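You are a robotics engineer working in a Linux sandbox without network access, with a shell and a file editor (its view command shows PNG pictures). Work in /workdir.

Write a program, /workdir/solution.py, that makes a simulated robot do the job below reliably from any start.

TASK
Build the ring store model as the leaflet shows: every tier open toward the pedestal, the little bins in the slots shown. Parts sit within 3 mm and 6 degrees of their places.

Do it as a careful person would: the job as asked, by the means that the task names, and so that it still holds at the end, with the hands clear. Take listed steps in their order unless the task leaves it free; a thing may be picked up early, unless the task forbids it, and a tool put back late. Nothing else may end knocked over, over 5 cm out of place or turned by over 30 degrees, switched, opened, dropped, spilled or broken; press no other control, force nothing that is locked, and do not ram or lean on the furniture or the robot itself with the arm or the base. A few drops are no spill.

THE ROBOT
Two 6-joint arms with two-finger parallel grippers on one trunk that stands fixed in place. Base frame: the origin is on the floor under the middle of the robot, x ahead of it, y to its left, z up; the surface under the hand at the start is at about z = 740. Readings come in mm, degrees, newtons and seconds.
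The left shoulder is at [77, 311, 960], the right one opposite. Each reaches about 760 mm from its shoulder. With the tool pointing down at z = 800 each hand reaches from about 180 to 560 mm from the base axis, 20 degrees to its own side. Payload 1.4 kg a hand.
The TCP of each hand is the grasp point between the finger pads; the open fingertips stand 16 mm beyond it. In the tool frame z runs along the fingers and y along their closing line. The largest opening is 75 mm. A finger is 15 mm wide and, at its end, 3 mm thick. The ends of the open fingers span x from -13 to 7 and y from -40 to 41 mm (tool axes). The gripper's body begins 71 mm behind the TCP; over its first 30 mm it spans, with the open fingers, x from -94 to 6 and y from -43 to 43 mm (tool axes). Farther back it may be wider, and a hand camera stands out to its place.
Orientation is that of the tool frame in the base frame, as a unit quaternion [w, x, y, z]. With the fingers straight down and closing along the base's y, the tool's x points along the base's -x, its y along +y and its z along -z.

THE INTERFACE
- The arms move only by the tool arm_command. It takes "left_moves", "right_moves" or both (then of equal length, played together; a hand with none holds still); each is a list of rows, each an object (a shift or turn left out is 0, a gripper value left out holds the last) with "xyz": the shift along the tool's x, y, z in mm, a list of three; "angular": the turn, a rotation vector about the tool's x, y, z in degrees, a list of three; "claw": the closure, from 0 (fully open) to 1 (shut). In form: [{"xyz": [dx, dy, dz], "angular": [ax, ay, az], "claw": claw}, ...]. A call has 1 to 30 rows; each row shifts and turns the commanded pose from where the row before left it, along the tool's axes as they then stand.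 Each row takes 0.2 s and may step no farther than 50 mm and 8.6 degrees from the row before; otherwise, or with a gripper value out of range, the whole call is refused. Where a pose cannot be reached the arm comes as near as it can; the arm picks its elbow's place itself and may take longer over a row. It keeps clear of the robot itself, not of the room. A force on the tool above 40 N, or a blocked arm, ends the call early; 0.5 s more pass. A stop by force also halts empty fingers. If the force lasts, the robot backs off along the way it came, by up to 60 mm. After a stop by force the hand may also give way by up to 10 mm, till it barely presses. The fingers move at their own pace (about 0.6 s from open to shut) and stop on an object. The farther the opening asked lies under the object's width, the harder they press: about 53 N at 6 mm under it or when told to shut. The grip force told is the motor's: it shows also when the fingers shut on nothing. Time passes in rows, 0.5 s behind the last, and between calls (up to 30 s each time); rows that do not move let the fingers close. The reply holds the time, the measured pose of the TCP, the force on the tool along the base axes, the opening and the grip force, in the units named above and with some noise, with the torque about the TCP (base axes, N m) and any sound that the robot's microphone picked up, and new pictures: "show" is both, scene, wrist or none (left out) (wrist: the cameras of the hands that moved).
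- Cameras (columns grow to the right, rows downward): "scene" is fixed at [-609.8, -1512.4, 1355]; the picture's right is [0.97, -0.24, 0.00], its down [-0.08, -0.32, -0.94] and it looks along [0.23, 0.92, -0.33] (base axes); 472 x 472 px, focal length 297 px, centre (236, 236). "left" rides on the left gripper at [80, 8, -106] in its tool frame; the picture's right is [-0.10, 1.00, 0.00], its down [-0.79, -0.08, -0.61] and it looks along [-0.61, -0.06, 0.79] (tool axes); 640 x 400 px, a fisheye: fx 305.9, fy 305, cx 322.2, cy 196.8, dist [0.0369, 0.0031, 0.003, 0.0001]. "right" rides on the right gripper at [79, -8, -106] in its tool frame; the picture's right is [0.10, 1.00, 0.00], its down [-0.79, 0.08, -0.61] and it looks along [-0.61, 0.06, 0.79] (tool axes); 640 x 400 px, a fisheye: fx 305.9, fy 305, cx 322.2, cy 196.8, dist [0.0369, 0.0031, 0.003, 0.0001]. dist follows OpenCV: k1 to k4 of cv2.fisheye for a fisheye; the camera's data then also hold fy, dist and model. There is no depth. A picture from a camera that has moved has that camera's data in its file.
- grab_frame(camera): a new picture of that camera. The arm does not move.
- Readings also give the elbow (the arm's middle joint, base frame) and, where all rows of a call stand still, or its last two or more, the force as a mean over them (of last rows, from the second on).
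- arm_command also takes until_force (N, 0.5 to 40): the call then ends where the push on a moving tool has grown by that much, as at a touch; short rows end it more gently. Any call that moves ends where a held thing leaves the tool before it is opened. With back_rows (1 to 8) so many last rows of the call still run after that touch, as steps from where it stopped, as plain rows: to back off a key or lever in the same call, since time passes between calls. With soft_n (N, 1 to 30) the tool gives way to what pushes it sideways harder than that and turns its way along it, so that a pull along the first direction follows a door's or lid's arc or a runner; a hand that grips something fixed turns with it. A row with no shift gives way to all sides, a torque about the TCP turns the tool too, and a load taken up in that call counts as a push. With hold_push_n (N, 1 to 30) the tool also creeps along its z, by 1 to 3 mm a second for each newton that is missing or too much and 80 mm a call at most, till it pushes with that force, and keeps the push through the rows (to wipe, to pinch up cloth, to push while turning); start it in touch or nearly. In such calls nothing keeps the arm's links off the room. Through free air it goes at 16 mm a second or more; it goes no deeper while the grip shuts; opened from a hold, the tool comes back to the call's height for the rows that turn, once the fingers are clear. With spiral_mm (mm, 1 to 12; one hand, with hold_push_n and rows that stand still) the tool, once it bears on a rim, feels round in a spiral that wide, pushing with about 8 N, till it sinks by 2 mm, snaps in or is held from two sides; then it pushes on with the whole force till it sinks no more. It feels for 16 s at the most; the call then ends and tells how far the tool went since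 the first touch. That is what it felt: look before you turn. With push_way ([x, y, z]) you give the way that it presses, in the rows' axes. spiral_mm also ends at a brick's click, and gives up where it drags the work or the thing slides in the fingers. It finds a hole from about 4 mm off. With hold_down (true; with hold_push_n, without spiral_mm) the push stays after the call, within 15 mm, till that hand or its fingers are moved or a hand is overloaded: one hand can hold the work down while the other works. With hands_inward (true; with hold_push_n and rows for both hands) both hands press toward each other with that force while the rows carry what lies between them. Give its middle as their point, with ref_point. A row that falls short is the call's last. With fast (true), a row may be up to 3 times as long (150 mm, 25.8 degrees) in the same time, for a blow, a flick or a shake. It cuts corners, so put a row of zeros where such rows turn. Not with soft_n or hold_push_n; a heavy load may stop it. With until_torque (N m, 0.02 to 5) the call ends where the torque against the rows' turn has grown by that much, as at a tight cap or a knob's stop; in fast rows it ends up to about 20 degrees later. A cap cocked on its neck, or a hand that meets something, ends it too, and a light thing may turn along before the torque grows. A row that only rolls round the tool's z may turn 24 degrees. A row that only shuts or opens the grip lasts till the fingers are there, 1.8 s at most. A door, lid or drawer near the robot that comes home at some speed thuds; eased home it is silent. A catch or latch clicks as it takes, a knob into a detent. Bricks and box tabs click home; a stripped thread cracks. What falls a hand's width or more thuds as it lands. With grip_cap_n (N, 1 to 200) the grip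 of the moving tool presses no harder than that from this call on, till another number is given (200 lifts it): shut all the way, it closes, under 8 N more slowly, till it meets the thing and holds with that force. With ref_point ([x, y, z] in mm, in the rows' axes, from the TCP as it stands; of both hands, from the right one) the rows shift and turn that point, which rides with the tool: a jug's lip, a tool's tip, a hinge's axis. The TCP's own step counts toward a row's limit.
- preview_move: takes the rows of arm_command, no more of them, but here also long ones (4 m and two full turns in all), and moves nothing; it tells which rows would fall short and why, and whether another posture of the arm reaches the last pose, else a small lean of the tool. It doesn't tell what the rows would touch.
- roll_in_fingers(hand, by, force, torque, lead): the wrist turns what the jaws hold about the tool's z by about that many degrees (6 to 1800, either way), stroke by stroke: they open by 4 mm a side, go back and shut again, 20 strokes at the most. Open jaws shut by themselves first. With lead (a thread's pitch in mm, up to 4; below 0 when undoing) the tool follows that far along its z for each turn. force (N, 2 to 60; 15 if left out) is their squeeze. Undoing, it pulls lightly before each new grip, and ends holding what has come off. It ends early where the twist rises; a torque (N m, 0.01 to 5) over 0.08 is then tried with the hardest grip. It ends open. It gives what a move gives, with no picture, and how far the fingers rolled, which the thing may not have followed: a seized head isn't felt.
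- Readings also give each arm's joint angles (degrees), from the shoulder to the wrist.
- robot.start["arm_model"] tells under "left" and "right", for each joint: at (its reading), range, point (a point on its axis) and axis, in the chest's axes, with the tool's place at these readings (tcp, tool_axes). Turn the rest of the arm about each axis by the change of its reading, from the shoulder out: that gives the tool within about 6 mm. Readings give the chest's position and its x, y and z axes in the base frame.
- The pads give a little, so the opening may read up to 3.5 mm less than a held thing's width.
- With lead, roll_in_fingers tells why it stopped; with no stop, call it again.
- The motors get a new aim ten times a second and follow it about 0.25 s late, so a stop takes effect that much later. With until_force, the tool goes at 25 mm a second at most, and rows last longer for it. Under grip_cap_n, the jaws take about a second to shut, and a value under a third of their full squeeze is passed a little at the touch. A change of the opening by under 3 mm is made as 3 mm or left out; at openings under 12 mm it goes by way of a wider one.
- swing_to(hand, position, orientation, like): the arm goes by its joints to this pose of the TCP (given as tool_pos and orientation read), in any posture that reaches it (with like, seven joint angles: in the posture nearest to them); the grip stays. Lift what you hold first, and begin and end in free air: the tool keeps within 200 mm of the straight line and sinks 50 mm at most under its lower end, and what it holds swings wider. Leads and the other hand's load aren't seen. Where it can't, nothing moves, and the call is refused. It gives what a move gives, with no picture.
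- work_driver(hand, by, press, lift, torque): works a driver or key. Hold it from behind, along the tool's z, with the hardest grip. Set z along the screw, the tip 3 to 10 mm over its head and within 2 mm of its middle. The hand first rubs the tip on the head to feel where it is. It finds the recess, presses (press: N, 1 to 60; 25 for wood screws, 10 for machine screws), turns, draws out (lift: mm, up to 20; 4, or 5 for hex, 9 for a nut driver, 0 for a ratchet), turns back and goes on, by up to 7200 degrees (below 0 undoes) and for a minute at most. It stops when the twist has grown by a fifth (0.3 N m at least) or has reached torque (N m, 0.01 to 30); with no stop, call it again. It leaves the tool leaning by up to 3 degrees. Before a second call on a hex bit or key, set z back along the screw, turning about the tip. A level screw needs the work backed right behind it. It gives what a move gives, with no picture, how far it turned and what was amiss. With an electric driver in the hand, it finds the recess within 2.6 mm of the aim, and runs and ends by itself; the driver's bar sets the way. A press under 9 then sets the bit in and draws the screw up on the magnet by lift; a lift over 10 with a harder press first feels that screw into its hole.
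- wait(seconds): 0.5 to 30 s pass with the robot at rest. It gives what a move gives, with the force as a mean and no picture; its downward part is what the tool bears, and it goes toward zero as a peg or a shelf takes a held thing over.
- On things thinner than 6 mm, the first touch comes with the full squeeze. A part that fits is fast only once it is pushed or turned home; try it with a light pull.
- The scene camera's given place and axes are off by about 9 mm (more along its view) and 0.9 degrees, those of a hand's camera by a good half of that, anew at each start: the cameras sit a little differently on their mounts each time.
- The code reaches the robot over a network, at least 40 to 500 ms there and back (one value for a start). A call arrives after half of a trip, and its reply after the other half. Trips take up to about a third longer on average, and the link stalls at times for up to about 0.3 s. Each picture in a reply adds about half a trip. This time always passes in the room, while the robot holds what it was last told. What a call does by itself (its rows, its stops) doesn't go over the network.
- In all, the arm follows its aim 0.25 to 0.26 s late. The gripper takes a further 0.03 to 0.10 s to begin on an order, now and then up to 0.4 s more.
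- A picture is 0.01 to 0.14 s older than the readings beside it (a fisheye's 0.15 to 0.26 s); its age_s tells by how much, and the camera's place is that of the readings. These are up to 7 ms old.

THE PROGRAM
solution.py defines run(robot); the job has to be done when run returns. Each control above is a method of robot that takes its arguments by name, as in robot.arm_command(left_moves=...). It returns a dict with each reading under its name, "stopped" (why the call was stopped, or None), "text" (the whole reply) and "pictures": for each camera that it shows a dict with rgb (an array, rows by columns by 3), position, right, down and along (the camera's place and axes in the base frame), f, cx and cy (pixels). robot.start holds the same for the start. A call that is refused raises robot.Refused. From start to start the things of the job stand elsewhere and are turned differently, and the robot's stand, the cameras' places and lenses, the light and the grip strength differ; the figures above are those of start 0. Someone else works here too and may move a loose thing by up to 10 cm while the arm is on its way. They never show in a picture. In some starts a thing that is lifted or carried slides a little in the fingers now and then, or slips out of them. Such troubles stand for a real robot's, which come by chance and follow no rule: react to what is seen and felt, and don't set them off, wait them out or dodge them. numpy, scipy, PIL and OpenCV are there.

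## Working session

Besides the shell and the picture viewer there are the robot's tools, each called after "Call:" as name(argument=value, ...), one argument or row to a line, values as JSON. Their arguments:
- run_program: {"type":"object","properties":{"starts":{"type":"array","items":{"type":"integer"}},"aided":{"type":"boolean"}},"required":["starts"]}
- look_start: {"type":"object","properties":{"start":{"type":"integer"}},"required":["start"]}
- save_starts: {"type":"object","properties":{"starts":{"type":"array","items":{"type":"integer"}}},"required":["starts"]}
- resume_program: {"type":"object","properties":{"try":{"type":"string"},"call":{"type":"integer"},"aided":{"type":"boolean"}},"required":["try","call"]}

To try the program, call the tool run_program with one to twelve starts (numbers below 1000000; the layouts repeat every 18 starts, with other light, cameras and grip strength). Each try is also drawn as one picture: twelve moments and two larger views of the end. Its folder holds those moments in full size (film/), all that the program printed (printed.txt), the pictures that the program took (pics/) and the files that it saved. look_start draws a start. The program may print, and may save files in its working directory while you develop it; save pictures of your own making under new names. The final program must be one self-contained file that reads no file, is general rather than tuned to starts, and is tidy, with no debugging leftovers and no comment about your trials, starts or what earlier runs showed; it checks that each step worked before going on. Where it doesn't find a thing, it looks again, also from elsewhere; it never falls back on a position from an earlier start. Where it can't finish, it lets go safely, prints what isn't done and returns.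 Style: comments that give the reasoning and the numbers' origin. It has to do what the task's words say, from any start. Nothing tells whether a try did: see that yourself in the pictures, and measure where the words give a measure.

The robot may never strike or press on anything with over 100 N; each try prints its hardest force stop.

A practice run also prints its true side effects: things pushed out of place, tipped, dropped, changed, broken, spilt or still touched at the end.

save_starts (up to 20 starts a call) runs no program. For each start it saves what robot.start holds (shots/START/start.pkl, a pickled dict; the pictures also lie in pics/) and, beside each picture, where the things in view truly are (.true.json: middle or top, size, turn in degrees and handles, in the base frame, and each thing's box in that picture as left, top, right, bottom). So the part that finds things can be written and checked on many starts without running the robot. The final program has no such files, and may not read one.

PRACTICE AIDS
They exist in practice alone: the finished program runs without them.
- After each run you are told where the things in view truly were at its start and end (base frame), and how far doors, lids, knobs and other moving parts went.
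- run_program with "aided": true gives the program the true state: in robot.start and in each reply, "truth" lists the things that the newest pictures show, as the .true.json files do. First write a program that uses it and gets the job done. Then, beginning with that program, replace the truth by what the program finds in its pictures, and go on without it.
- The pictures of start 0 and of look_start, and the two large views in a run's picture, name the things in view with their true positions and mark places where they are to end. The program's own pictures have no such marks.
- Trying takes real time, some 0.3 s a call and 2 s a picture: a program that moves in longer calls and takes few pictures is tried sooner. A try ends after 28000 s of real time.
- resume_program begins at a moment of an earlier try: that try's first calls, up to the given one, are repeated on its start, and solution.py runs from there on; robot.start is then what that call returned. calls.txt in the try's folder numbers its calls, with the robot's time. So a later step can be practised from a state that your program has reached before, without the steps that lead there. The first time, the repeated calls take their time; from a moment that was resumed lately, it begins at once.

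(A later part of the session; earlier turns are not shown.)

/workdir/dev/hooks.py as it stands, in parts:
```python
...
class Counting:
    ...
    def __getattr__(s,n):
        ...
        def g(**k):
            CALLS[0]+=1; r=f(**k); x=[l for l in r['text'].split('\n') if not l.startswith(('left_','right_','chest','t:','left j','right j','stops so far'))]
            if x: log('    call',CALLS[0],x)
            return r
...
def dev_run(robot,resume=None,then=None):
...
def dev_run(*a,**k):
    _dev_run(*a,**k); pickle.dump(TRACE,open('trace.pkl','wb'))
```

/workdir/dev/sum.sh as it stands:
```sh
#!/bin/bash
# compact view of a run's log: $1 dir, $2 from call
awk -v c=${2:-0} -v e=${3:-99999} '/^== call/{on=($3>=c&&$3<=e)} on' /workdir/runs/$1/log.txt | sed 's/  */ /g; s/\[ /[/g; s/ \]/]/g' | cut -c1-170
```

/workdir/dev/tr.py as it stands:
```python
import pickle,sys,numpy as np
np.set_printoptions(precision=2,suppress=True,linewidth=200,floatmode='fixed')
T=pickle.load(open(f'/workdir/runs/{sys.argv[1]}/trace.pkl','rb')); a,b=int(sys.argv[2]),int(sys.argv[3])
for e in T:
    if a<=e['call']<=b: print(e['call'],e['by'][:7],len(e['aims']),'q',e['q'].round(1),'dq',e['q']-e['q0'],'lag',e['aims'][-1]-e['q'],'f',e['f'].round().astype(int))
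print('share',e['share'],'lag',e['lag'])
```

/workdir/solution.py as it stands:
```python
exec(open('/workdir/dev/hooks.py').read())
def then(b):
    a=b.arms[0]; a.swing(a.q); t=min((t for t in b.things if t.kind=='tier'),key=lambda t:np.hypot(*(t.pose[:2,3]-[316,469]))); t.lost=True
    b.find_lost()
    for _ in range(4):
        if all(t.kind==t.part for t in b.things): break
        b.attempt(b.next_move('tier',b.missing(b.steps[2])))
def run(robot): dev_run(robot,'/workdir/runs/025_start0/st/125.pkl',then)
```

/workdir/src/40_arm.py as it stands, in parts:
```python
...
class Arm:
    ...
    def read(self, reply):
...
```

```bash
cd /workdir && cat runs/026_start0/log.txt | cut -c1-150; ls runs/026_start0/m
```

```text
   cand tier [299. 391. 740. -62.] 0.22 n4 2s
   cand tier on its left [299. 397. 740.  32.] 0.52 n4 1s
   cand tier on its right [ 293.  406.  740. -148.] 0.31 n4 1s
   cand tier on its front [ 303.  389.  740. -150.] 0.19 n4 2s
   cand tier on its back [301. 403. 740. 120.] 0.24 n4 2s
   cand tier upside down [290. 405. 740. 112.] 0.33 n4 2s
 seek tier 132 -> ('tier on its left', array([299., 397., 740.,  32.]), 0.52)
== call 132 real 133 tier on its left [299. 397.  32.] Lw44y0p0 cost 2.5 -> [350. 440.  75.]  on its left
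  sight 0.46 moved [ 0.8 -0.4  2.6 -0.8]
  sight 0.52 moved [-1.3  1.3  0.5  0.4]
  grip 0 43.6 15.9
  grip 60 59.7 0.1
  sight 0.45 moved [-0.8  0.8  0.2 -0.4]
== call 144 real 147 tier on its left [349. 440.  75.] Lw44y0p50 cost 1.1 -> [330. 460. 120.] 
  sight 0.54 moved [-4.2 -1.   0.5  0.3]
  sight 0.59 moved [-2.   1.2  1.1 -0.6]
  grip 0 43.6 15.7
  grip 60 59.7 0.2
  sight 0.51 moved [-1.1 -0.6 -0.6  0. ]
!! calls 158 real 161 missing ['tier 2 of the left tower', 'tier 2 of the middle tower', 'tier 2 of the right tower']
000.jpg
132.jpg
144.jpg
```

```bash
cd /workdir && cat > dev/stub.py <<'E'
exec(open('/workdir/dev/hooks.py').read())
def run(robot): dev_run(robot)
E
cp dev/stub.py solution.py
```

```text
(no output)
```

Call:
run_program(
  starts=[5,6,7,8],
)

```text
start 5: the program ran to its end; ended at 1241 s after 395 calls; force stops 0; side effects: rm header is still touched; picture: runs/027_start5/film.png
truly, at the start (base frame, mm): model base middle [404.0, -174.0, 751.0], turned -89.0 degrees; rack tier middle [226.0, -79.0, 762.0], turned -83.0 degrees; rack tier middle [237.0, 39.0, 762.0], turned 128.0 degrees; rack tier middle [230.0, 217.0, 762.0], turned -102.0 degrees; model bin middle [234.0, -166.0, 755.0], turned -79.0 degrees; model bin middle [267.0, -397.0, 755.0], turned -17.0 degrees; rack tier middle [417.0, 42.0, 762.0], turned 84.0 degrees; rack tier middle [329.0, 70.0, 762.0], turned -84.0 degrees; rack tier middle [342.0, 175.0, 762.0], turned 115.0 degrees; model bin middle [277.0, -514.0, 755.0], turned -102.0 degrees; model bin middle [565.0, -553.0, 755.0], turned -134.0 degrees; rack tier middle [351.0, 276.0, 762.0], turned -128.0 degrees; rack tier middle [433.0, 169.0, 762.0], turned -75.0 degrees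; rack tier middle [578.0, 296.0, 762.0], turned 21.0 degrees; model bin middle [393.0, -463.0, 755.0], turned 32.0 degrees; model bin middle [439.0, -357.0, 755.0], turned -75.0 degrees
truly, at the end (base frame, mm): model base middle [404.0, -174.0, 751.0], turned -89.0 degrees; rack tier middle [450.0, -253.0, 776.0], turned -124.0 degrees; rack tier middle [450.0, -253.0, 854.0], turned -124.0 degrees; rack tier middle [450.0, -253.0, 815.0], turned -124.0 degrees; model bin middle [440.0, -94.0, 850.0], turned -54.0 degrees; model bin middle [447.0, -251.0, 772.0], turned 57.0 degrees; rack tier middle [473.0, -172.0, 776.0], turned -89.0 degrees; rack tier middle [446.0, -92.0, 776.0], turned -54.0 degrees; rack tier middle [473.0, -172.0, 854.0], turned -89.0 degrees; model bin middle [448.0, -251.0, 811.0], turned -124.0 degrees; model bin middle [470.0, -172.0, 850.0], turned -89.0 degrees; rack tier middle [473.0, -172.0, 815.0], turned -89.0 degrees; rack tier middle [445.0, -92.0, 815.0], turned -54.0 degrees; rack tier middle [445.0, -92.0, 854.0], turned -54.0 degrees; model bin middle [444.0, -93.0, 772.0], turned 126.0 degrees; model bin middle [448.0, -250.0, 850.0], turned -123.0 degrees
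Setback: the fingers do not get round the bin.
Setback: the beam does not go home.
EXC Failed('there is no room to set the beam down')
calls 395 real 793 missing ['beam', 'sign', 'pedestal']

start 6: the program ran to its end; ended at 1868 s after 666 calls; force stops 0; side effects: none; picture: runs/027_start6/film.png
truly, at the start (base frame, mm): model base middle [473.0, -31.0, 751.0], turned -77.0 degrees; rack tier middle [288.0, -72.0, 762.0], turned 90.0 degrees; rack tier middle [277.0, 126.0, 762.0], turned -136.0 degrees; rack tier middle [290.0, 251.0, 762.0], turned -140.0 degrees; model bin middle [278.0, -175.0, 755.0], turned -120.0 degrees; model bin middle [382.0, -253.0, 755.0], turned -1.0 degrees; rack tier middle [382.0, 191.0, 762.0], turned -95.0 degrees; rack tier middle [487.0, 208.0, 762.0], turned -57.0 degrees; rack tier middle [366.0, 380.0, 762.0], turned -176.0 degrees; model bin middle [302.0, -375.0, 755.0], turned -77.0 degrees; model bin middle [508.0, -410.0, 755.0], turned 118.0 degrees; rack tier middle [423.0, 513.0, 762.0], turned -107.0 degrees; rack tier middle [700.0, 281.0, 762.0], turned -114.0 degrees; rack tier middle [489.0, 359.0, 762.0], turned 145.0 degrees; model bin middle [370.0, -447.0, 755.0], turned 81.0 degrees; model bin middle [631.0, -329.0, 755.0], turned 160.0 degrees
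truly, at the end (base frame, mm): model base middle [473.0, -31.0, 751.0], turned -77.0 degrees; rack tier middle [498.0, 58.0, 854.0], turned -42.0 degrees; rack tier middle [534.0, -100.0, 854.0], turned -112.0 degrees; model bin middle [533.0, -97.0, 850.0], turned 68.0 degrees; model bin middle [497.0, 55.0, 772.0], turned -42.0 degrees; rack tier middle [534.0, -100.0, 776.0], turned -112.0 degrees; rack tier middle [498.0, 58.0, 776.0], turned -42.0 degrees; rack tier middle [497.0, 58.0, 815.0], turned -42.0 degrees; model bin middle [538.0, -16.0, 850.0], turned -78.0 degrees; model bin middle [531.0, -98.0, 772.0], turned 67.0 degrees; rack tier middle [534.0, -100.0, 815.0], turned -112.0 degrees; rack tier middle [541.0, -15.0, 854.0], turned -77.0 degrees; model bin middle [531.0, -97.0, 811.0], turned 68.0 degrees; model bin middle [495.0, 56.0, 850.0], turned 138.0 degrees; model bin middle [538.0, -14.0, 811.0], turned -76.0 degrees; curved tie beam middle [542.0, -15.0, 880.0], turned -77.0 degrees
Setback: a tier is not where it was.
Setback: the model does not show where it was.
Setback: the model does not show where it was.
Setback: the fingers do not get round the bin.
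Setback: the fingers do not get round the bin.
Setback: the right arm fell short: stopped in row 6 (right hand): the held thing left the tool; the commanded pose is now the measured one.
Setback: the figure has slipped out of the fingers.
calls 666 real 1000 missing []

start 7: the program ran to its end; ended at 2052 s after 695 calls; force stops 0; side effects: none; picture: runs/027_start7/film.png
truly, at the start (base frame, mm): model base middle [395.0, -10.0, 751.0], turned -90.0 degrees; rack tier middle [224.0, 210.0, 762.0], turned -11.0 degrees; rack tier middle [326.0, 386.0, 762.0], turned -170.0 degrees; rack tier middle [225.0, 357.0, 762.0], turned -85.0 degrees; model bin middle [572.0, -305.0, 755.0], turned 162.0 degrees; model bin middle [294.0, -347.0, 755.0], turned 143.0 degrees; rack tier middle [324.0, 205.0, 762.0], turned -18.0 degrees; rack tier middle [229.0, 52.0, 762.0], turned -12.0 degrees; rack tier middle [314.0, 531.0, 762.0], turned -139.0 degrees; model bin middle [231.0, -49.0, 755.0], turned -64.0 degrees; model bin middle [377.0, -531.0, 755.0], turned -140.0 degrees; rack tier middle [438.0, 278.0, 762.0], turned 0.0 degrees; rack tier middle [511.0, 469.0, 762.0], turned -70.0 degrees; rack tier middle [419.0, 407.0, 762.0], turned 142.0 degrees; model bin middle [298.0, -425.0, 755.0], turned 88.0 degrees; model bin middle [221.0, -218.0, 755.0], turned -77.0 degrees
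truly, at the end (base frame, mm): model base middle [395.0, -10.0, 751.0], turned -90.0 degrees; rack tier middle [438.0, -92.0, 854.0], turned -125.0 degrees; rack tier middle [464.0, -10.0, 815.0], turned -90.0 degrees; rack tier middle [464.0, -10.0, 854.0], turned -90.0 degrees; model bin middle [461.0, -12.0, 850.0], turned 90.0 degrees; model bin middle [437.0, -88.0, 772.0], turned 55.0 degrees; rack tier middle [439.0, 71.0, 776.0], turned -55.0 degrees; rack tier middle [438.0, -91.0, 815.0], turned -125.0 degrees; rack tier middle [464.0, -10.0, 776.0], turned -90.0 degrees; model bin middle [320.0, -457.0, 755.0], turned -135.0 degrees; model bin middle [436.0, 70.0, 772.0], turned -55.0 degrees; rack tier middle [439.0, 71.0, 815.0], turned -55.0 degrees; rack tier middle [438.0, -91.0, 776.0], turned -125.0 degrees; rack tier middle [445.0, 80.0, 857.0], turned -54.0 degrees; model bin middle [436.0, -91.0, 811.0], turned 56.0 degrees; model bin middle [218.0, -219.0, 755.0], turned -77.0 degrees
Setback: the fingers do not get round the bin.
Setback: the bin does not go home.
Setback: the model does not show where it was.
Setback: the model does not show where it was.
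Setback: the model does not show where it was.
Setback: the fingers do not get round the bin.
Setback: the fingers do not get round the bin.
Setback: the model does not show where it was.
Setback: the fingers do not get round the bin.
EXC Failed('a bin could not be set in')
calls 695 real 1097 missing ['bin 3 of the left tower', 'bin 3 of the right tower', 'beam']

start 8: the program ran to its end; ended at 1325 s after 455 calls; force stops 0; side effects: rm header is still touched; picture: runs/027_start8/film.png
truly, at the start (base frame, mm): model base middle [433.0, 30.0, 751.0], turned -89.0 degrees; rack tier middle [247.0, 243.0, 762.0], turned -87.0 degrees; rack tier middle [238.0, 57.0, 762.0], turned -95.0 degrees; rack tier middle [252.0, 473.0, 762.0], turned 95.0 degrees; model bin middle [444.0, -166.0, 755.0], turned -2.0 degrees; model bin middle [253.0, -192.0, 755.0], turned 1.0 degrees; rack tier middle [349.0, 226.0, 762.0], turned -161.0 degrees; rack tier middle [376.0, 337.0, 762.0], turned 36.0 degrees; rack tier middle [335.0, 435.0, 762.0], turned -105.0 degrees; model bin middle [289.0, -392.0, 755.0], turned 45.0 degrees; model bin middle [363.0, -236.0, 755.0], turned 107.0 degrees; rack tier middle [263.0, 347.0, 762.0], turned 83.0 degrees; rack tier middle [674.0, 263.0, 762.0], turned 71.0 degrees; rack tier middle [432.0, 480.0, 762.0], turned -38.0 degrees; model bin middle [232.0, -40.0, 755.0], turned -107.0 degrees; model bin middle [279.0, -483.0, 755.0], turned -166.0 degrees
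truly, at the end (base frame, mm): model base middle [433.0, 30.0, 751.0], turned -89.0 degrees; rack tier middle [477.0, -51.0, 815.0], turned -125.0 degrees; rack tier middle [502.0, 29.0, 854.0], turned -90.0 degrees; rack tier middle [502.0, 30.0, 815.0], turned -90.0 degrees; model bin middle [475.0, -49.0, 850.0], turned -128.0 degrees; model bin middle [474.0, 108.0, 772.0], turned 126.0 degrees; rack tier middle [476.0, 110.0, 776.0], turned -54.0 degrees; rack tier middle [475.0, 110.0, 815.0], turned -54.0 degrees; rack tier middle [477.0, -51.0, 776.0], turned -125.0 degrees; model bin middle [500.0, 30.0, 850.0], turned 90.0 degrees; model bin middle [500.0, 31.0, 811.0], turned 90.0 degrees; rack tier middle [475.0, 110.0, 854.0], turned -54.0 degrees; rack tier middle [477.0, -51.0, 854.0], turned -126.0 degrees; rack tier middle [502.0, 30.0, 776.0], turned -90.0 degrees; model bin middle [473.0, 108.0, 850.0], turned -54.0 degrees; model bin middle [474.0, -50.0, 772.0], turned -125.0 degrees
Setback: the fingers do not get round the bin.
Setback: the fingers do not get round the bin.
Setback: the fingers do not get round the bin.
Setback: the fingers do not get round the bin.
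Setback: the beam does not go home.
EXC Failed('there is no room to set the beam down')
calls 455 real 743 missing ['beam', 'sign', 'pedestal']
```

```bash
cd /workdir && for s in 5 8; do echo "--- $s"; awk '/^== call.*beam/{on=1} on' runs/027_start$s/log.txt | sed 's/  */ /g; s/\[ /[/g; s/ \]/]/g' | cut -c1-150 | grep -v "^ *File\|^ *[a-z_]* = \|\^\^" | head -40; done; ls runs/027_start5/m runs/027_start8/m | tail -60 | tr '\n' ' '
```

```text
--- 5
== call 309 real 546 beam [612. 124. 155.] Lw9y145p10 cost 3.5 -> [440. 50. 150.] 
 call 310 ['head pan, tilt: [-16.2, 64.6]']
 call 311 ['head pan, tilt: [-16.2, 64.6]']
 sight 0.73 moved [0.2 -0.2 -0.4 0.3]
 call 312 ['head pan, tilt: [-16.2, 64.6]']
 call 313 ['head pan, tilt: [-16.2, 64.6]']
 call 314 ['head pan, tilt: [-16.2, 64.6]']
 sight 0.74 moved [-0.9 -1.5 1.3 -0.1]
 call 315 ['head pan, tilt: [-16.2, 64.6]']
 grip 0 8.2 43.5
 call 316 ['head pan, tilt: [-16.2, 64.6]']
 call 317 ['head pan, tilt: [-16.2, 64.6]']
 call 318 ['head pan, tilt: [-16.2, 64.6]']
 call 319 ['head pan, tilt: [-16.2, 64.6]']
 call 320 ['head pan, tilt: [-16.2, 64.6]']
 call 321 ['head pan, tilt: [-16.2, 64.6]']
 call 322 ['head pan, tilt: [-16.2, 64.6]']
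 grip 27 27.0 0.0
 call 323 ['head pan, tilt: [-16.2, 64.6]']
 sight 0.76 moved [0. -2.1 0.2 0.3]
== call 323 real 566 beam [438. 51. 150.] Rw9y0p-10 cost 0.7 -> beam 
 call 324 ['head pan, tilt: [-16.2, 64.6]']
 call 325 ['head pan, tilt: [-16.2, 64.6]']
 call 326 ['head pan, tilt: [-16.2, 64.6]']
 sight 0.88 moved [4. 1.8 1.1 -0.1]
 call 327 ['head pan, tilt: [-16.2, 64.6]']
 call 328 ['head pan, tilt: [-16.2, 64.6]']
 call 329 ['head pan, tilt: [-16.2, 64.6]']
 sight 0.83 moved [2.1 -0.5 0.4 0.3]
 call 330 ['head pan, tilt: [-16.2, 64.6]']
 grip 0 8.3 43.2
 call 331 ['head pan, tilt: [-16.2, 64.6]']
 call 332 ['head pan, tilt: [-16.2, 64.6]']
 call 333 ['head pan, tilt: [-16.2, 64.6]']
 333 rel [2.3 -0.8 43.7 -0.6 0.6 -0.8] site [2.1 1.3 -0.5] 0.68 load 0.80 [1.1 -2.1 1.3] f [4. 0. -2.]
 call 334 ['head pan, tilt: [-16.2, 64.6]']
 call 335 ['head pan, tilt: [-16.2, 64.6]']
 call 336 ['head pan, tilt: [-16.2, 64.6]']
 call 337 ['head pan, tilt: [-16.2, 64.6]']
 call 338 ['head pan, tilt: [-16.2, 64.6]']
--- 8
== call 404 real 635 beam [555. 324. -94.] Lw9y18p25 cost 1.2 -> beam 
 sight 0.78 moved [-0.1 -1.3 0.7 -0.2]
 sight 0.77 moved [1.2 0.7 0.2 -0.3]
 grip 0 7.8 40.1
 411 rel [3.2 -4.4 40.1 -1.1 1.2 0.1] site [0.6 1.1 1.5] 0.71 load 0.76 [-0.8 -2.4 -0.] f [11. -4. 2.]
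 414 rel [-0.4 2.7 9.5 1. -0.5 0.1] site [1.1 0.1 0.9] 0.72 load 0.76 [-0. 0.3 0.1] f [-0. 1. 2.]
 416 rel [0.1 1.1 9.7 0.6 -0.1 0.1] site [0.9 0. 0.9] 0.71 load 0.75 [0. -0.2 0.] f [-2. 2. 2.]
 417 rel [-0.2 0.4 5.1 0.2 -0.4 0.2] site [1.6 0.2 0.2] 0.72 load 0.76 [-0. -0.1 -0.1] f [-8. 4. 2.]
 418 rel [-0.2 -0. 2.8 -0.4 -1. -0.] site [2.4 0.6 0.5] 0.71 load 0.74 [0.1 -0.1 -0.2] f [-7. 3. 3.]
 421 rel [1.3 2.4 9.9 1. -0.6 0.2] site [1.7 0.4 0.5] 0.71 load 0.74 [-0. 0.3 -0.] f [0. -0. 1.]
 423 rel [0.5 2.2 11.1 1. -0.3 -0.1] site [1.5 0.8 0.6] 0.72 load 0.74 [-0. -0.1 -0.1] f [0. 1. 2.]
 424 rel [0.3 1.1 5.9 0.3 -0.3 -0.] site [1.5 0.8 0.3] 0.72 load 0.76 [0. -0.2 -0.1] f [-1. 1. 4.]
 425 rel [-0.2 0.2 3.3 -0.3 -1.2 0.1] site [2.2 0.6 0.2] 0.67 load 0.76 [0.1 -0.2 -0.4] f [-7. 4. 5.]
 428 rel [2.8 3. 9.7 0.9 -0.3 0.] site [1.4 0.4 0.6] 0.70 load 0.75 [-0.1 0.4 -0.1] f [1. 1. 2.]
 430 rel [0.4 1.3 7.9 0.5 -0.3 -0.3] site [1.4 0.3 0.6] 0.70 load 0.74 [0. -0.1 0.] f [2. 0. 2.]
 431 rel [0.6 1. 5.6 0.3 -0.3 0.2] site [1.5 0.6 0.5] 0.69 load 0.76 [0. 0. -0.] f [-9. 4. 3.]
 432 rel [0.3 0.8 5.2 0.2 -0.5 0.4] site [1.6 0.6 0.1] 0.69 load 0.75 [0. -0. -0.1] f [-3. 3. 5.]
 435 rel [0.7 2.4 10.8 0.8 -0.2 0.2] site [1. 0.7 0.9] 0.70 load 0.75 [-0. 0.2 -0.] f [2. 1. 2.]
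 436 rel [0.9 1.2 5.6 0.3 -0.1 0.4] site [1.3 0.6 0.4] 0.67 load 0.76 [0. -0.2 0.] f [-5. 3. 3.]
 441 rel [1.6 1.1 8.7 0.8 -0.4 0.2] site [1.2 0.5 0.7] 0.69 load 0.74 [0. -0.1 0.] f [0. 0. 2.]
 442 rel [1. 0.5 5.9 0.7 -0.2 0.3] site [1.6 0.6 0.3] 0.69 load 0.75 [-0. -0. -0.] f [-6. 4. 4.]
 443 rel [0.9 0.6 5.5 0.4 -0.3 0.4] site [1.6 0.8 0.3] 0.69 load 0.75 [-0. 0.1 -0.] f [-10. 5. 5.]
 447 rel [2.2 2.4 12.1 1. -0.4 -0.1] site [1. 0.6 0.9] 0.70 load 0.74 [0. 0.1 0.] f [-0. 0. 2.]
 448 rel [1.6 2.1 6.2 0.7 0. 0.3] site [0.8 0.8 0.4] 0.70 load 0.76 [-0. -0. -0.] f [0. 0. 6.]
 451 rel [1. 1.3 10.2 0.9 -0.5 -0.1] site [1. 0.7 0.8] 0.70 load 0.75 [0. -0. 0.1] f [1. 1. 2.]
 452 rel [0.5 0.4 5.4 0.3 -0.4 0.2] site [1.4 0.8 0.2] 0.69 load 0.76 [0. -0.1 -0.] f [-7. 4. 3.]
 453 rel [0.5 0.5 5.1 0.2 -0.4 0.3] site [1.5 0.7 0.1] 0.70 load 0.76 [0. 0. -0.] f [0. 3. 7.]
!! Setback: the beam does not go home.
Traceback (most recent call last):
<run_path>.Failed: there is no room to set the beam down

!! EXC Failed('there is no room to set the beam down')
!! calls 455 real 743 missing ['beam', 'sign', 'pedestal']
runs/027_start5/m: 024.jpg 041.jpg 056.jpg 071.jpg 084.jpg 099.jpg 116.jpg 139.jpg 157.jpg 172.jpg 186.jpg 203.jpg 219.jpg 234.jpg 249.jpg 264.jpg 279.jpg 294.jpg 309.jpg 323.jpg  runs/027_start8/m: 024.jpg 042.jpg 059.jpg 078.jpg 093.jpg 108.jpg 124.jpg 139.jpg 157.jpg 173.jpg 185.jpg 208.jpg 225.jpg 239.jpg 254.jpg 273.jpg 288.jpg 301.jpg 318.jpg 340.jpg 355.jpg 377.jpg 388.jpg 404.jpg 
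```

```bash
cd /workdir && sed -i "s/'stops so far'))\]/'stops so far','head pan'))]/" dev/hooks.py && sed -i 's/on'"'"' \/workdir/on \&\& !\/head pan\/'"'"' \/workdir/' dev/sum.sh && cat dev/sum.sh | tail -1 && dev/sum.sh 027_start5 323 | grep rel | cut -c1-125
```

```text
awk -v c=${2:-0} -v e=${3:-99999} '/^== call/{on=($3>=c&&$3<=e)} on && !/head pan/' /workdir/runs/$1/log.txt | sed 's/  */ /g; s/\[ /[/g; s/ \]/]/g' | cut -c1-170
 333 rel [2.3 -0.8 43.7 -0.6 0.6 -0.8] site [2.1 1.3 -0.5] 0.68 load 0.80 [1.1 -2.1 1.3] f [4. 0. -2.]
 338 rel [-1. 0.7 10.3 0.5 0.6 -0.] site [1. 0.6 0.9] 0.61 load 0.79 [0.7 -1.1 0.8] f [-2. -1. 2.]
 339 rel [-2.1 1.9 5.9 -0.8 0.9 -0.4] site [-0.1 0.7 2.3] 0.61 load 0.74 [-0.3 0.2 -0.6] f [-5. -1. 6.]
 342 rel [-1.9 0.3 11.3 0.8 0.7 0.1] site [1.1 0.3 0.9] 0.59 load 0.75 [0.3 -0.5 0.7] f [-0. -0. 3.]
 345 rel [0.5 0.5 12.6 0.9 0.4 -0.3] site [1.8 0.6 1.3] 0.60 load 0.76 [0.2 -0.2 0.2] f [1. 0. 4.]
 346 rel [-2.3 2.7 9.6 1. 1.8 -0.3] site [1.2 1.1 1.9] 0.58 load 0.80 [0.4 -0.6 0.7] f [-5. -2. 6.]
 354 rel [4.8 -2.9 7.5 0.3 -0. -0.2] site [-0.4 0.8 2.2] 0.62 load 0.79 [-0.3 0.2 0.2] f [2. 0. 4.]
 356 rel [-0. -1.4 13.8 1.4 0.6 0.4] site [1.3 1.3 0.2] 0.60 load 0.79 [-0. 0. -0.1] f [1. -1. 4.]
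 357 rel [-3.2 0.4 7.1 0.4 3. -0.5] site [0.9 0.9 0.7] 0.61 load 0.79 [0.4 -0.2 1.4] f [-8. -2. 5.]
 364 rel [2.9 0.3 11.9 1.1 0.6 -0.5] site [0.3 0.7 1.4] 0.60 load 0.77 [-0.4 0. 0.2] f [0. -0. 3.]
 370 rel [3. -2.9 8.8 0.8 -0.1 0.3] site [0.9 1. 0.5] 0.61 load 0.77 [-0. 0.1 0.1] f [2. -1. 5.]
 371 rel [0.1 -0.3 10.5 1.8 0.7 0.5] site [1.2 1.3 -1.1] 0.57 load 0.75 [-0. -0. 0.1] f [-4. -1. 7.]
 372 rel [2.2 -0.1 8.1 1.5 1.4 0.1] site [-0.8 1.9 1.7] 0.56 load 0.74 [0.1 -0.1 0.1] f [-7. -2. 9.]
 380 rel [1.4 -3.1 9.7 0.2 -1.2 0.4] site [0.9 0.4 1.3] 0.68 load 0.75 [-0.1 0.1 0.3] f [-1. -2. 4.]
 381 rel [-1.4 -2.5 7.9 0.7 0.3 0.3] site [-0.2 2. 1.2] 0.60 load 0.75 [-0.2 0.2 -0.] f [-4. -1. 6.]
 388 rel [-0.6 1.9 9.4 0.5 1.1 -0.6] site [0.3 0.9 1.1] 0.62 load 0.73 [-0.1 -0.1 0.5] f [3. -1. 5.]
 392 rel [1.9 -1.3 11.4 0.1 -0.2 0.1] site [1.3 0.7 0.2] 0.65 load 0.70 [-0.6 0.7 -0.5] f [1. -2. 3.]
 393 rel [-2.6 -0.4 6.6 -0.5 2.4 -0.4] site [0.9 0.6 0.6] 0.65 load 0.74 [0.2 -0.5 1.4] f [-6. -2. 6.]
```

View /workdir/runs/027_start8/m/404.jpg

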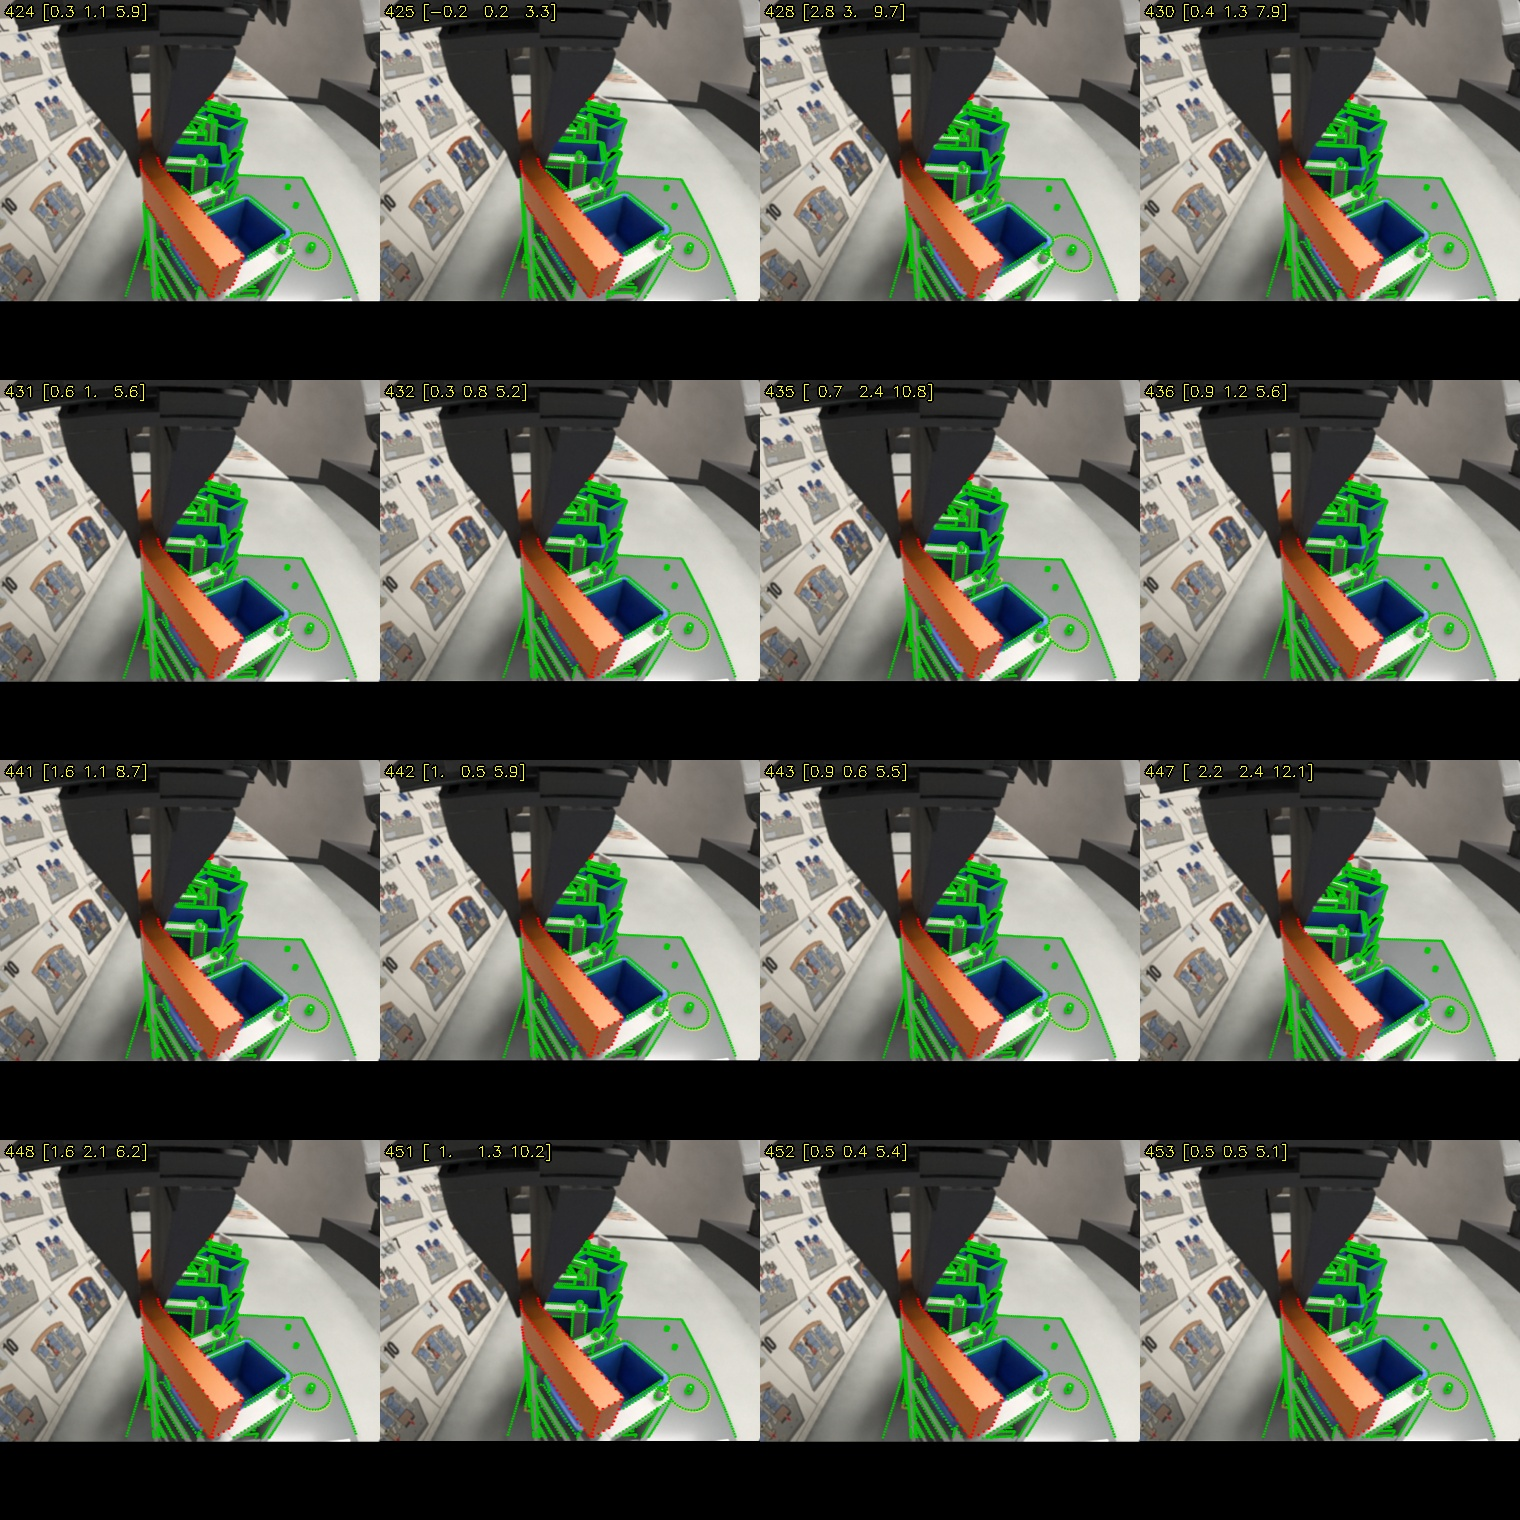

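View /workdir/runs/027_start5/m/323.jpg

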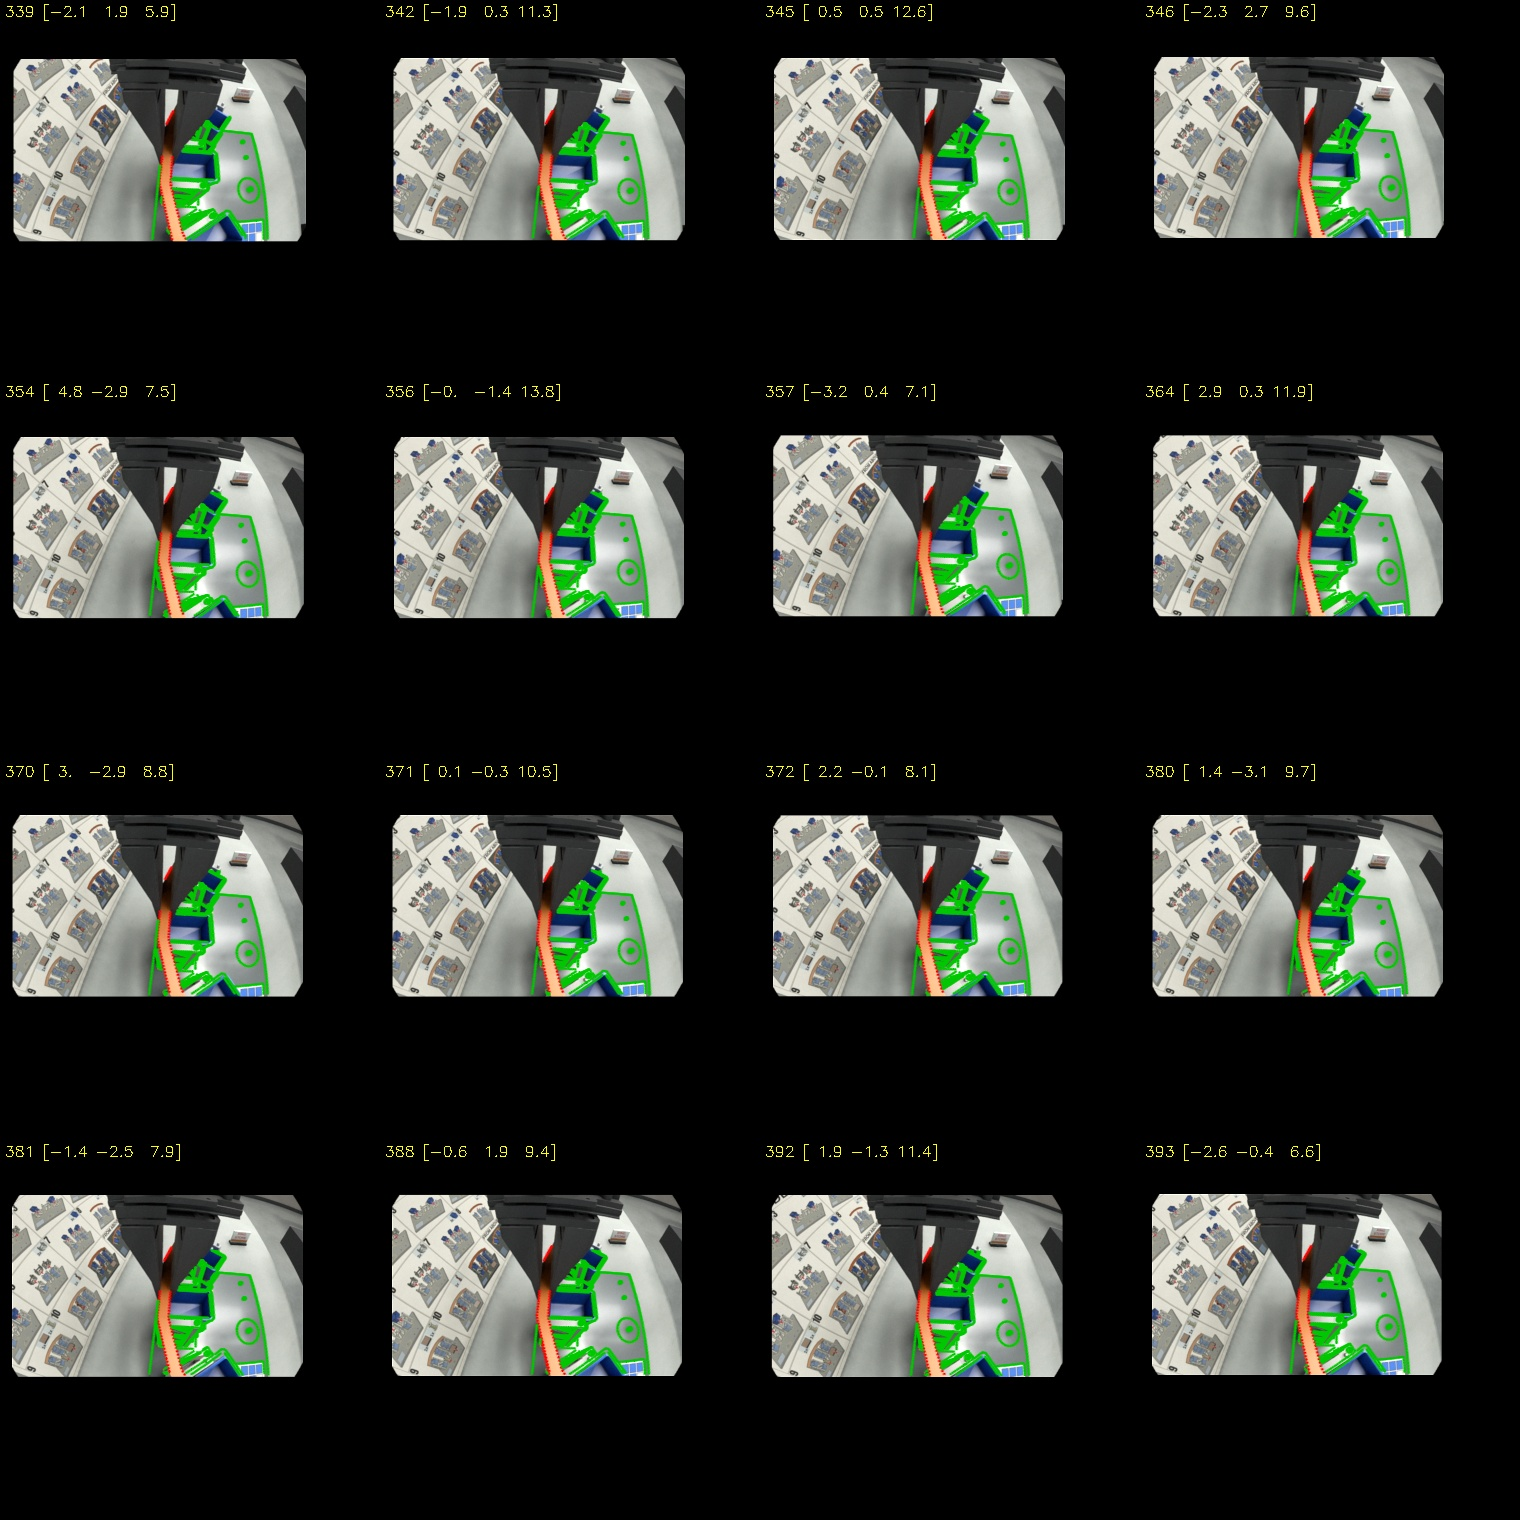

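```bash
cd /workdir && python dev/tr.py 027_start5 333 372 | cut -c1-170
```

```text
334 run_in 10 q [ 7.60 41.50 69.70 68.30 82.50 97.90] dq [ 0.42  0.47  7.59 -8.85  0.40 -0.39] lag [ 0.46  1.23  0.88 -1.08  1.28  0.74] f [ 1 -1  5]
335 run_in 8 q [ 8.30 41.20 69.80 68.50 83.50 98.00] dq [ 0.70 -0.32  0.13  0.14  1.00  0.09] lag [ 0.10  1.41  0.75 -1.23  0.77  0.73] f [0 0 3]
336 run_in 9 q [ 7.80 41.20 69.70 68.40 83.20 97.90] dq [-0.52 -0.06 -0.09 -0.06 -0.30 -0.11] lag [ 0.39  1.54  0.78 -1.27  0.83  0.84] f [ 2 -1  3]
337 run_in 8 q [ 8.00 41.30 69.60 68.60 83.00 98.10] dq [ 0.24  0.18 -0.11  0.15 -0.21  0.21] lag [ 0.26  1.48  0.86 -1.48  0.95  0.71] f [-2 -1  3]
338 seat 1 q [ 8.00 41.30 69.70 68.50 83.00 98.10] dq [ 0.02  0.00  0.05 -0.05 -0.01 -0.01] lag [ 0.23  1.47  0.82 -1.42  0.96  0.71] f [-2 -1  2]
339 go_on 5 q [ 8.10 41.90 69.70 68.00 82.40 98.20] dq [ 0.04  0.57  0.02 -0.56 -0.59  0.11] lag [ 0.19  2.69  0.79 -0.86  1.54  0.60] f [-5 -1  6]
340 follow 1 q [ 8.10 41.70 69.70 67.90 82.60 98.20] dq [ 0.01 -0.25  0.00 -0.07  0.19 -0.01] lag [ 0.19 -1.55  0.79 -0.79  1.35  0.61] f [6 0 0]
341 run_in 10 q [ 8.20 39.80 72.00 66.30 83.10 97.90] dq [ 0.08 -1.84  2.36 -1.58  0.52 -0.30] lag [ 0.30  1.25  1.04 -1.56  1.08  0.74] f [ 1 -2  3]
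342 seat 1 q [ 8.20 39.80 72.10 66.20 83.10 97.90] dq [ 0.03 -0.02  0.06 -0.13 -0.01  0.00] lag [ 0.28  1.27  0.98 -1.44  1.10  0.74] f [0 0 3]
343 run_in 10 q [ 8.10 39.60 72.60 65.50 83.00 97.90] dq [-0.07 -0.23  0.50 -0.68 -0.12 -0.00] lag [ 0.33  1.43  0.80 -0.99  1.79  0.79] f [ 1 -1  5]
344 run_in 8 q [ 8.00 39.50 72.20 66.50 83.70 97.90] dq [-0.08 -0.08 -0.40  0.99  0.69  0.00] lag [ 0.44  1.62  1.03 -1.52  1.79  0.84] f [2 0 4]
345 seat 1 q [ 8.10 39.50 72.20 66.30 83.70 98.20] dq [ 0.01  0.02  0.01 -0.20  0.04  0.30] lag [ 0.44  1.60  1.02 -1.32  1.75  0.54] f [1 0 4]
346 go_on 6 q [ 8.10 40.20 72.20 65.40 83.20 98.30] dq [ 0.06  0.66  0.03 -0.85 -0.53  0.11] lag [ 0.38  3.03  0.99 -0.47  2.28  0.43] f [-5 -2  6]
347 follow 1 q [ 8.20 39.80 72.40 65.40 83.30 98.30] dq [ 0.06 -0.34  0.16 -0.08  0.12 -0.00] lag [ 0.32 -1.01  0.84 -0.39  2.16  0.44] f [8 1 2]
348 run_in 10 q [ 8.30 39.20 72.90 65.20 85.10 98.30] dq [ 0.11 -0.64  0.49 -0.18  1.79 -0.00] lag [ 0.38  1.67  0.82 -0.57  1.38  0.64] f [ 2 -1  5]
349 run_in 9 q [ 8.30 39.70 72.20 66.90 85.30 97.90] dq [-0.01  0.55 -0.65  1.72  0.21 -0.40] lag [ 0.39  1.27  1.38 -1.63  0.84  0.88] f [ 1 -1  5]
350 run_in 8 q [ 8.40 39.40 73.00 66.10 85.10 98.00] dq [ 0.16 -0.37  0.77 -0.80 -0.23  0.10] lag [ 0.24  1.43  0.90 -1.34  0.72  0.90] f [ 2 -1  5]
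351 run_in 8 q [ 8.10 39.50 72.90 64.70 84.20 98.20] dq [-0.30  0.12 -0.10 -1.41 -0.90  0.20] lag [ 0.42  1.30  0.89 -0.02  1.37  0.78] f [2 0 5]
352 run_in 9 q [ 8.40 39.40 72.90 66.50 85.10 98.20] dq [ 0.26 -0.05 -0.01  1.77  0.92  0.01] lag [ 0.24  1.28  0.83 -1.11  0.70  0.73] f [ 2 -1  5]
353 run_in 8 q [ 8.30 39.50 72.70 66.40 85.10 98.00] dq [-0.12  0.06 -0.17 -0.05  0.00 -0.21] lag [ 0.26  1.17  0.94 -1.31  0.44  0.89] f [ 2 -1  5]
354 seat 1 q [ 8.30 39.50 72.70 66.40 85.10 98.00] dq [ 0.01  0.02 -0.02 -0.03 -0.00  0.01] lag [ 0.25  1.14  0.96 -1.28  0.44  0.89] f [2 0 4]
355 run_in 10 q [ 8.50 39.10 72.60 66.20 84.70 98.20] dq [ 0.24 -0.43 -0.07 -0.15 -0.42  0.19] lag [ 0.40  1.61  0.57 -0.94  1.06  0.76] f [ 1 -1  4]
356 seat 1 q [ 8.50 39.10 72.60 66.10 84.70 98.20] dq [ 0.02  0.04 -0.04 -0.16 -0.00  0.01] lag [ 0.39  1.57  0.61 -0.78  1.07  0.75] f [ 1 -1  4]
357 go_on 6 q [ 8.50 40.40 72.40 65.80 83.60 98.70] dq [-0.07  1.30 -0.22 -0.32 -1.07  0.51] lag [ 0.46  2.50  0.83 -0.46  2.14  0.25] f [-8 -2  5]
358 follow 1 q [ 8.50 40.30 72.40 65.80 83.60 98.70] dq [-0.01 -0.18  0.03  0.02 -0.03 -0.00] lag [ 0.47 -1.40  0.80 -0.47  2.17  0.25] f [3 0 1]
359 run_in 10 q [ 8.70 40.00 71.50 66.40 86.00 98.80] dq [ 0.24 -0.23 -0.93  0.59  2.42  0.10] lag [ 0.51  0.99  1.51 -0.78  1.30  0.57] f [ 2 -1  5]
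360 run_in 8 q [ 8.90 39.30 72.80 67.30 86.90 98.20] dq [ 0.15 -0.76  1.29  0.92  0.91 -0.60] lag [ 0.51  1.28  0.98 -1.53  0.68  0.96] f [ 0 -1  3]
361 run_in 8 q [ 9.00 39.10 73.10 66.40 86.80 98.50] dq [ 0.17 -0.17  0.33 -0.89 -0.12  0.30] lag [ 0.37  1.54  0.46 -1.04  0.47  0.88] f [1 0 4]
362 run_in 9 q [ 8.90 39.50 72.50 66.20 85.40 98.60] dq [-0.09  0.36 -0.61 -0.19 -1.41  0.10] lag [ 0.35  1.37  0.69 -0.78  1.59  0.85] f [ 1 -2  4]
363 run_in 8 q [ 8.80 39.20 72.30 66.50 86.30 98.70] dq [-0.14 -0.28 -0.21  0.28  0.92  0.10] lag [ 0.43  1.65  0.84 -0.87  1.20  0.75] f [ 0 -2  4]
364 seat 1 q [ 8.80 39.20 72.30 66.30 86.20 98.80] dq [ 0.02  0.03  0.04 -0.18 -0.10  0.10] lag [ 0.41  1.61  0.80 -0.69  1.30  0.65] f [0 0 3]
365 run_in 10 q [ 9.10 39.40 72.30 66.60 86.00 98.40] dq [ 0.28  0.15 -0.06  0.28 -0.20 -0.40] lag [ 0.38  1.45  0.97 -1.01  1.78  0.91] f [ 1 -1  4]
366 run_in 8 q [ 8.90 39.60 72.10 67.20 87.20 98.50] dq [-0.18  0.23 -0.13  0.66  1.20  0.09] lag [ 0.52  1.18  1.25 -1.76  1.15  0.93] f [-1 -1  3]
367 run_in 8 q [ 9.10 39.20 72.30 66.20 86.20 98.60] dq [ 0.18 -0.37  0.20 -1.02 -0.99  0.10] lag [ 0.45  1.40  1.22 -1.17  1.84  0.86] f [2 0 5]
368 run_in 8 q [ 9.00 39.50 72.40 66.80 87.10 98.50] dq [-0.06  0.27  0.07  0.59  0.88 -0.10] lag [ 0.51  1.17  1.22 -1.65  1.22  0.92] f [ 2 -2  6]
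369 run_in 8 q [ 9.10 39.50 72.50 66.60 87.00 98.50] dq [ 0.07 -0.04  0.07 -0.21 -0.09  0.00] lag [ 0.48  1.10  1.18 -1.65  1.07  0.95] f [ 3 -1  6]
370 seat 1 q [ 9.10 39.50 72.50 66.50 86.90 98.50] dq [-0.01  0.01  0.02 -0.09 -0.09 -0.00] lag [ 0.49  1.08  1.16 -1.56  1.16  0.95] f [ 2 -1  5]
371 go_on 5 q [ 9.10 39.60 72.70 65.50 86.40 98.50] dq [ 0.03  0.10  0.23 -0.97 -0.51 -0.01] lag [ 0.46  2.58  0.93 -0.60  1.67  0.96] f [-4 -1  7]
372 go_on 4 q [ 9.10 39.70 72.60 65.50 86.30 98.60] dq [-0.04  0.18 -0.09 -0.03 -0.08  0.11] lag [ 0.49  3.95  1.02 -0.56  1.75  0.85] f [-7 -2  9]
share [-0.56 -0.09 -0.08 -0.11 -0.19 -0.24] lag [ 0.21  0.04  0.28 -0.43  0.41  0.36]
```

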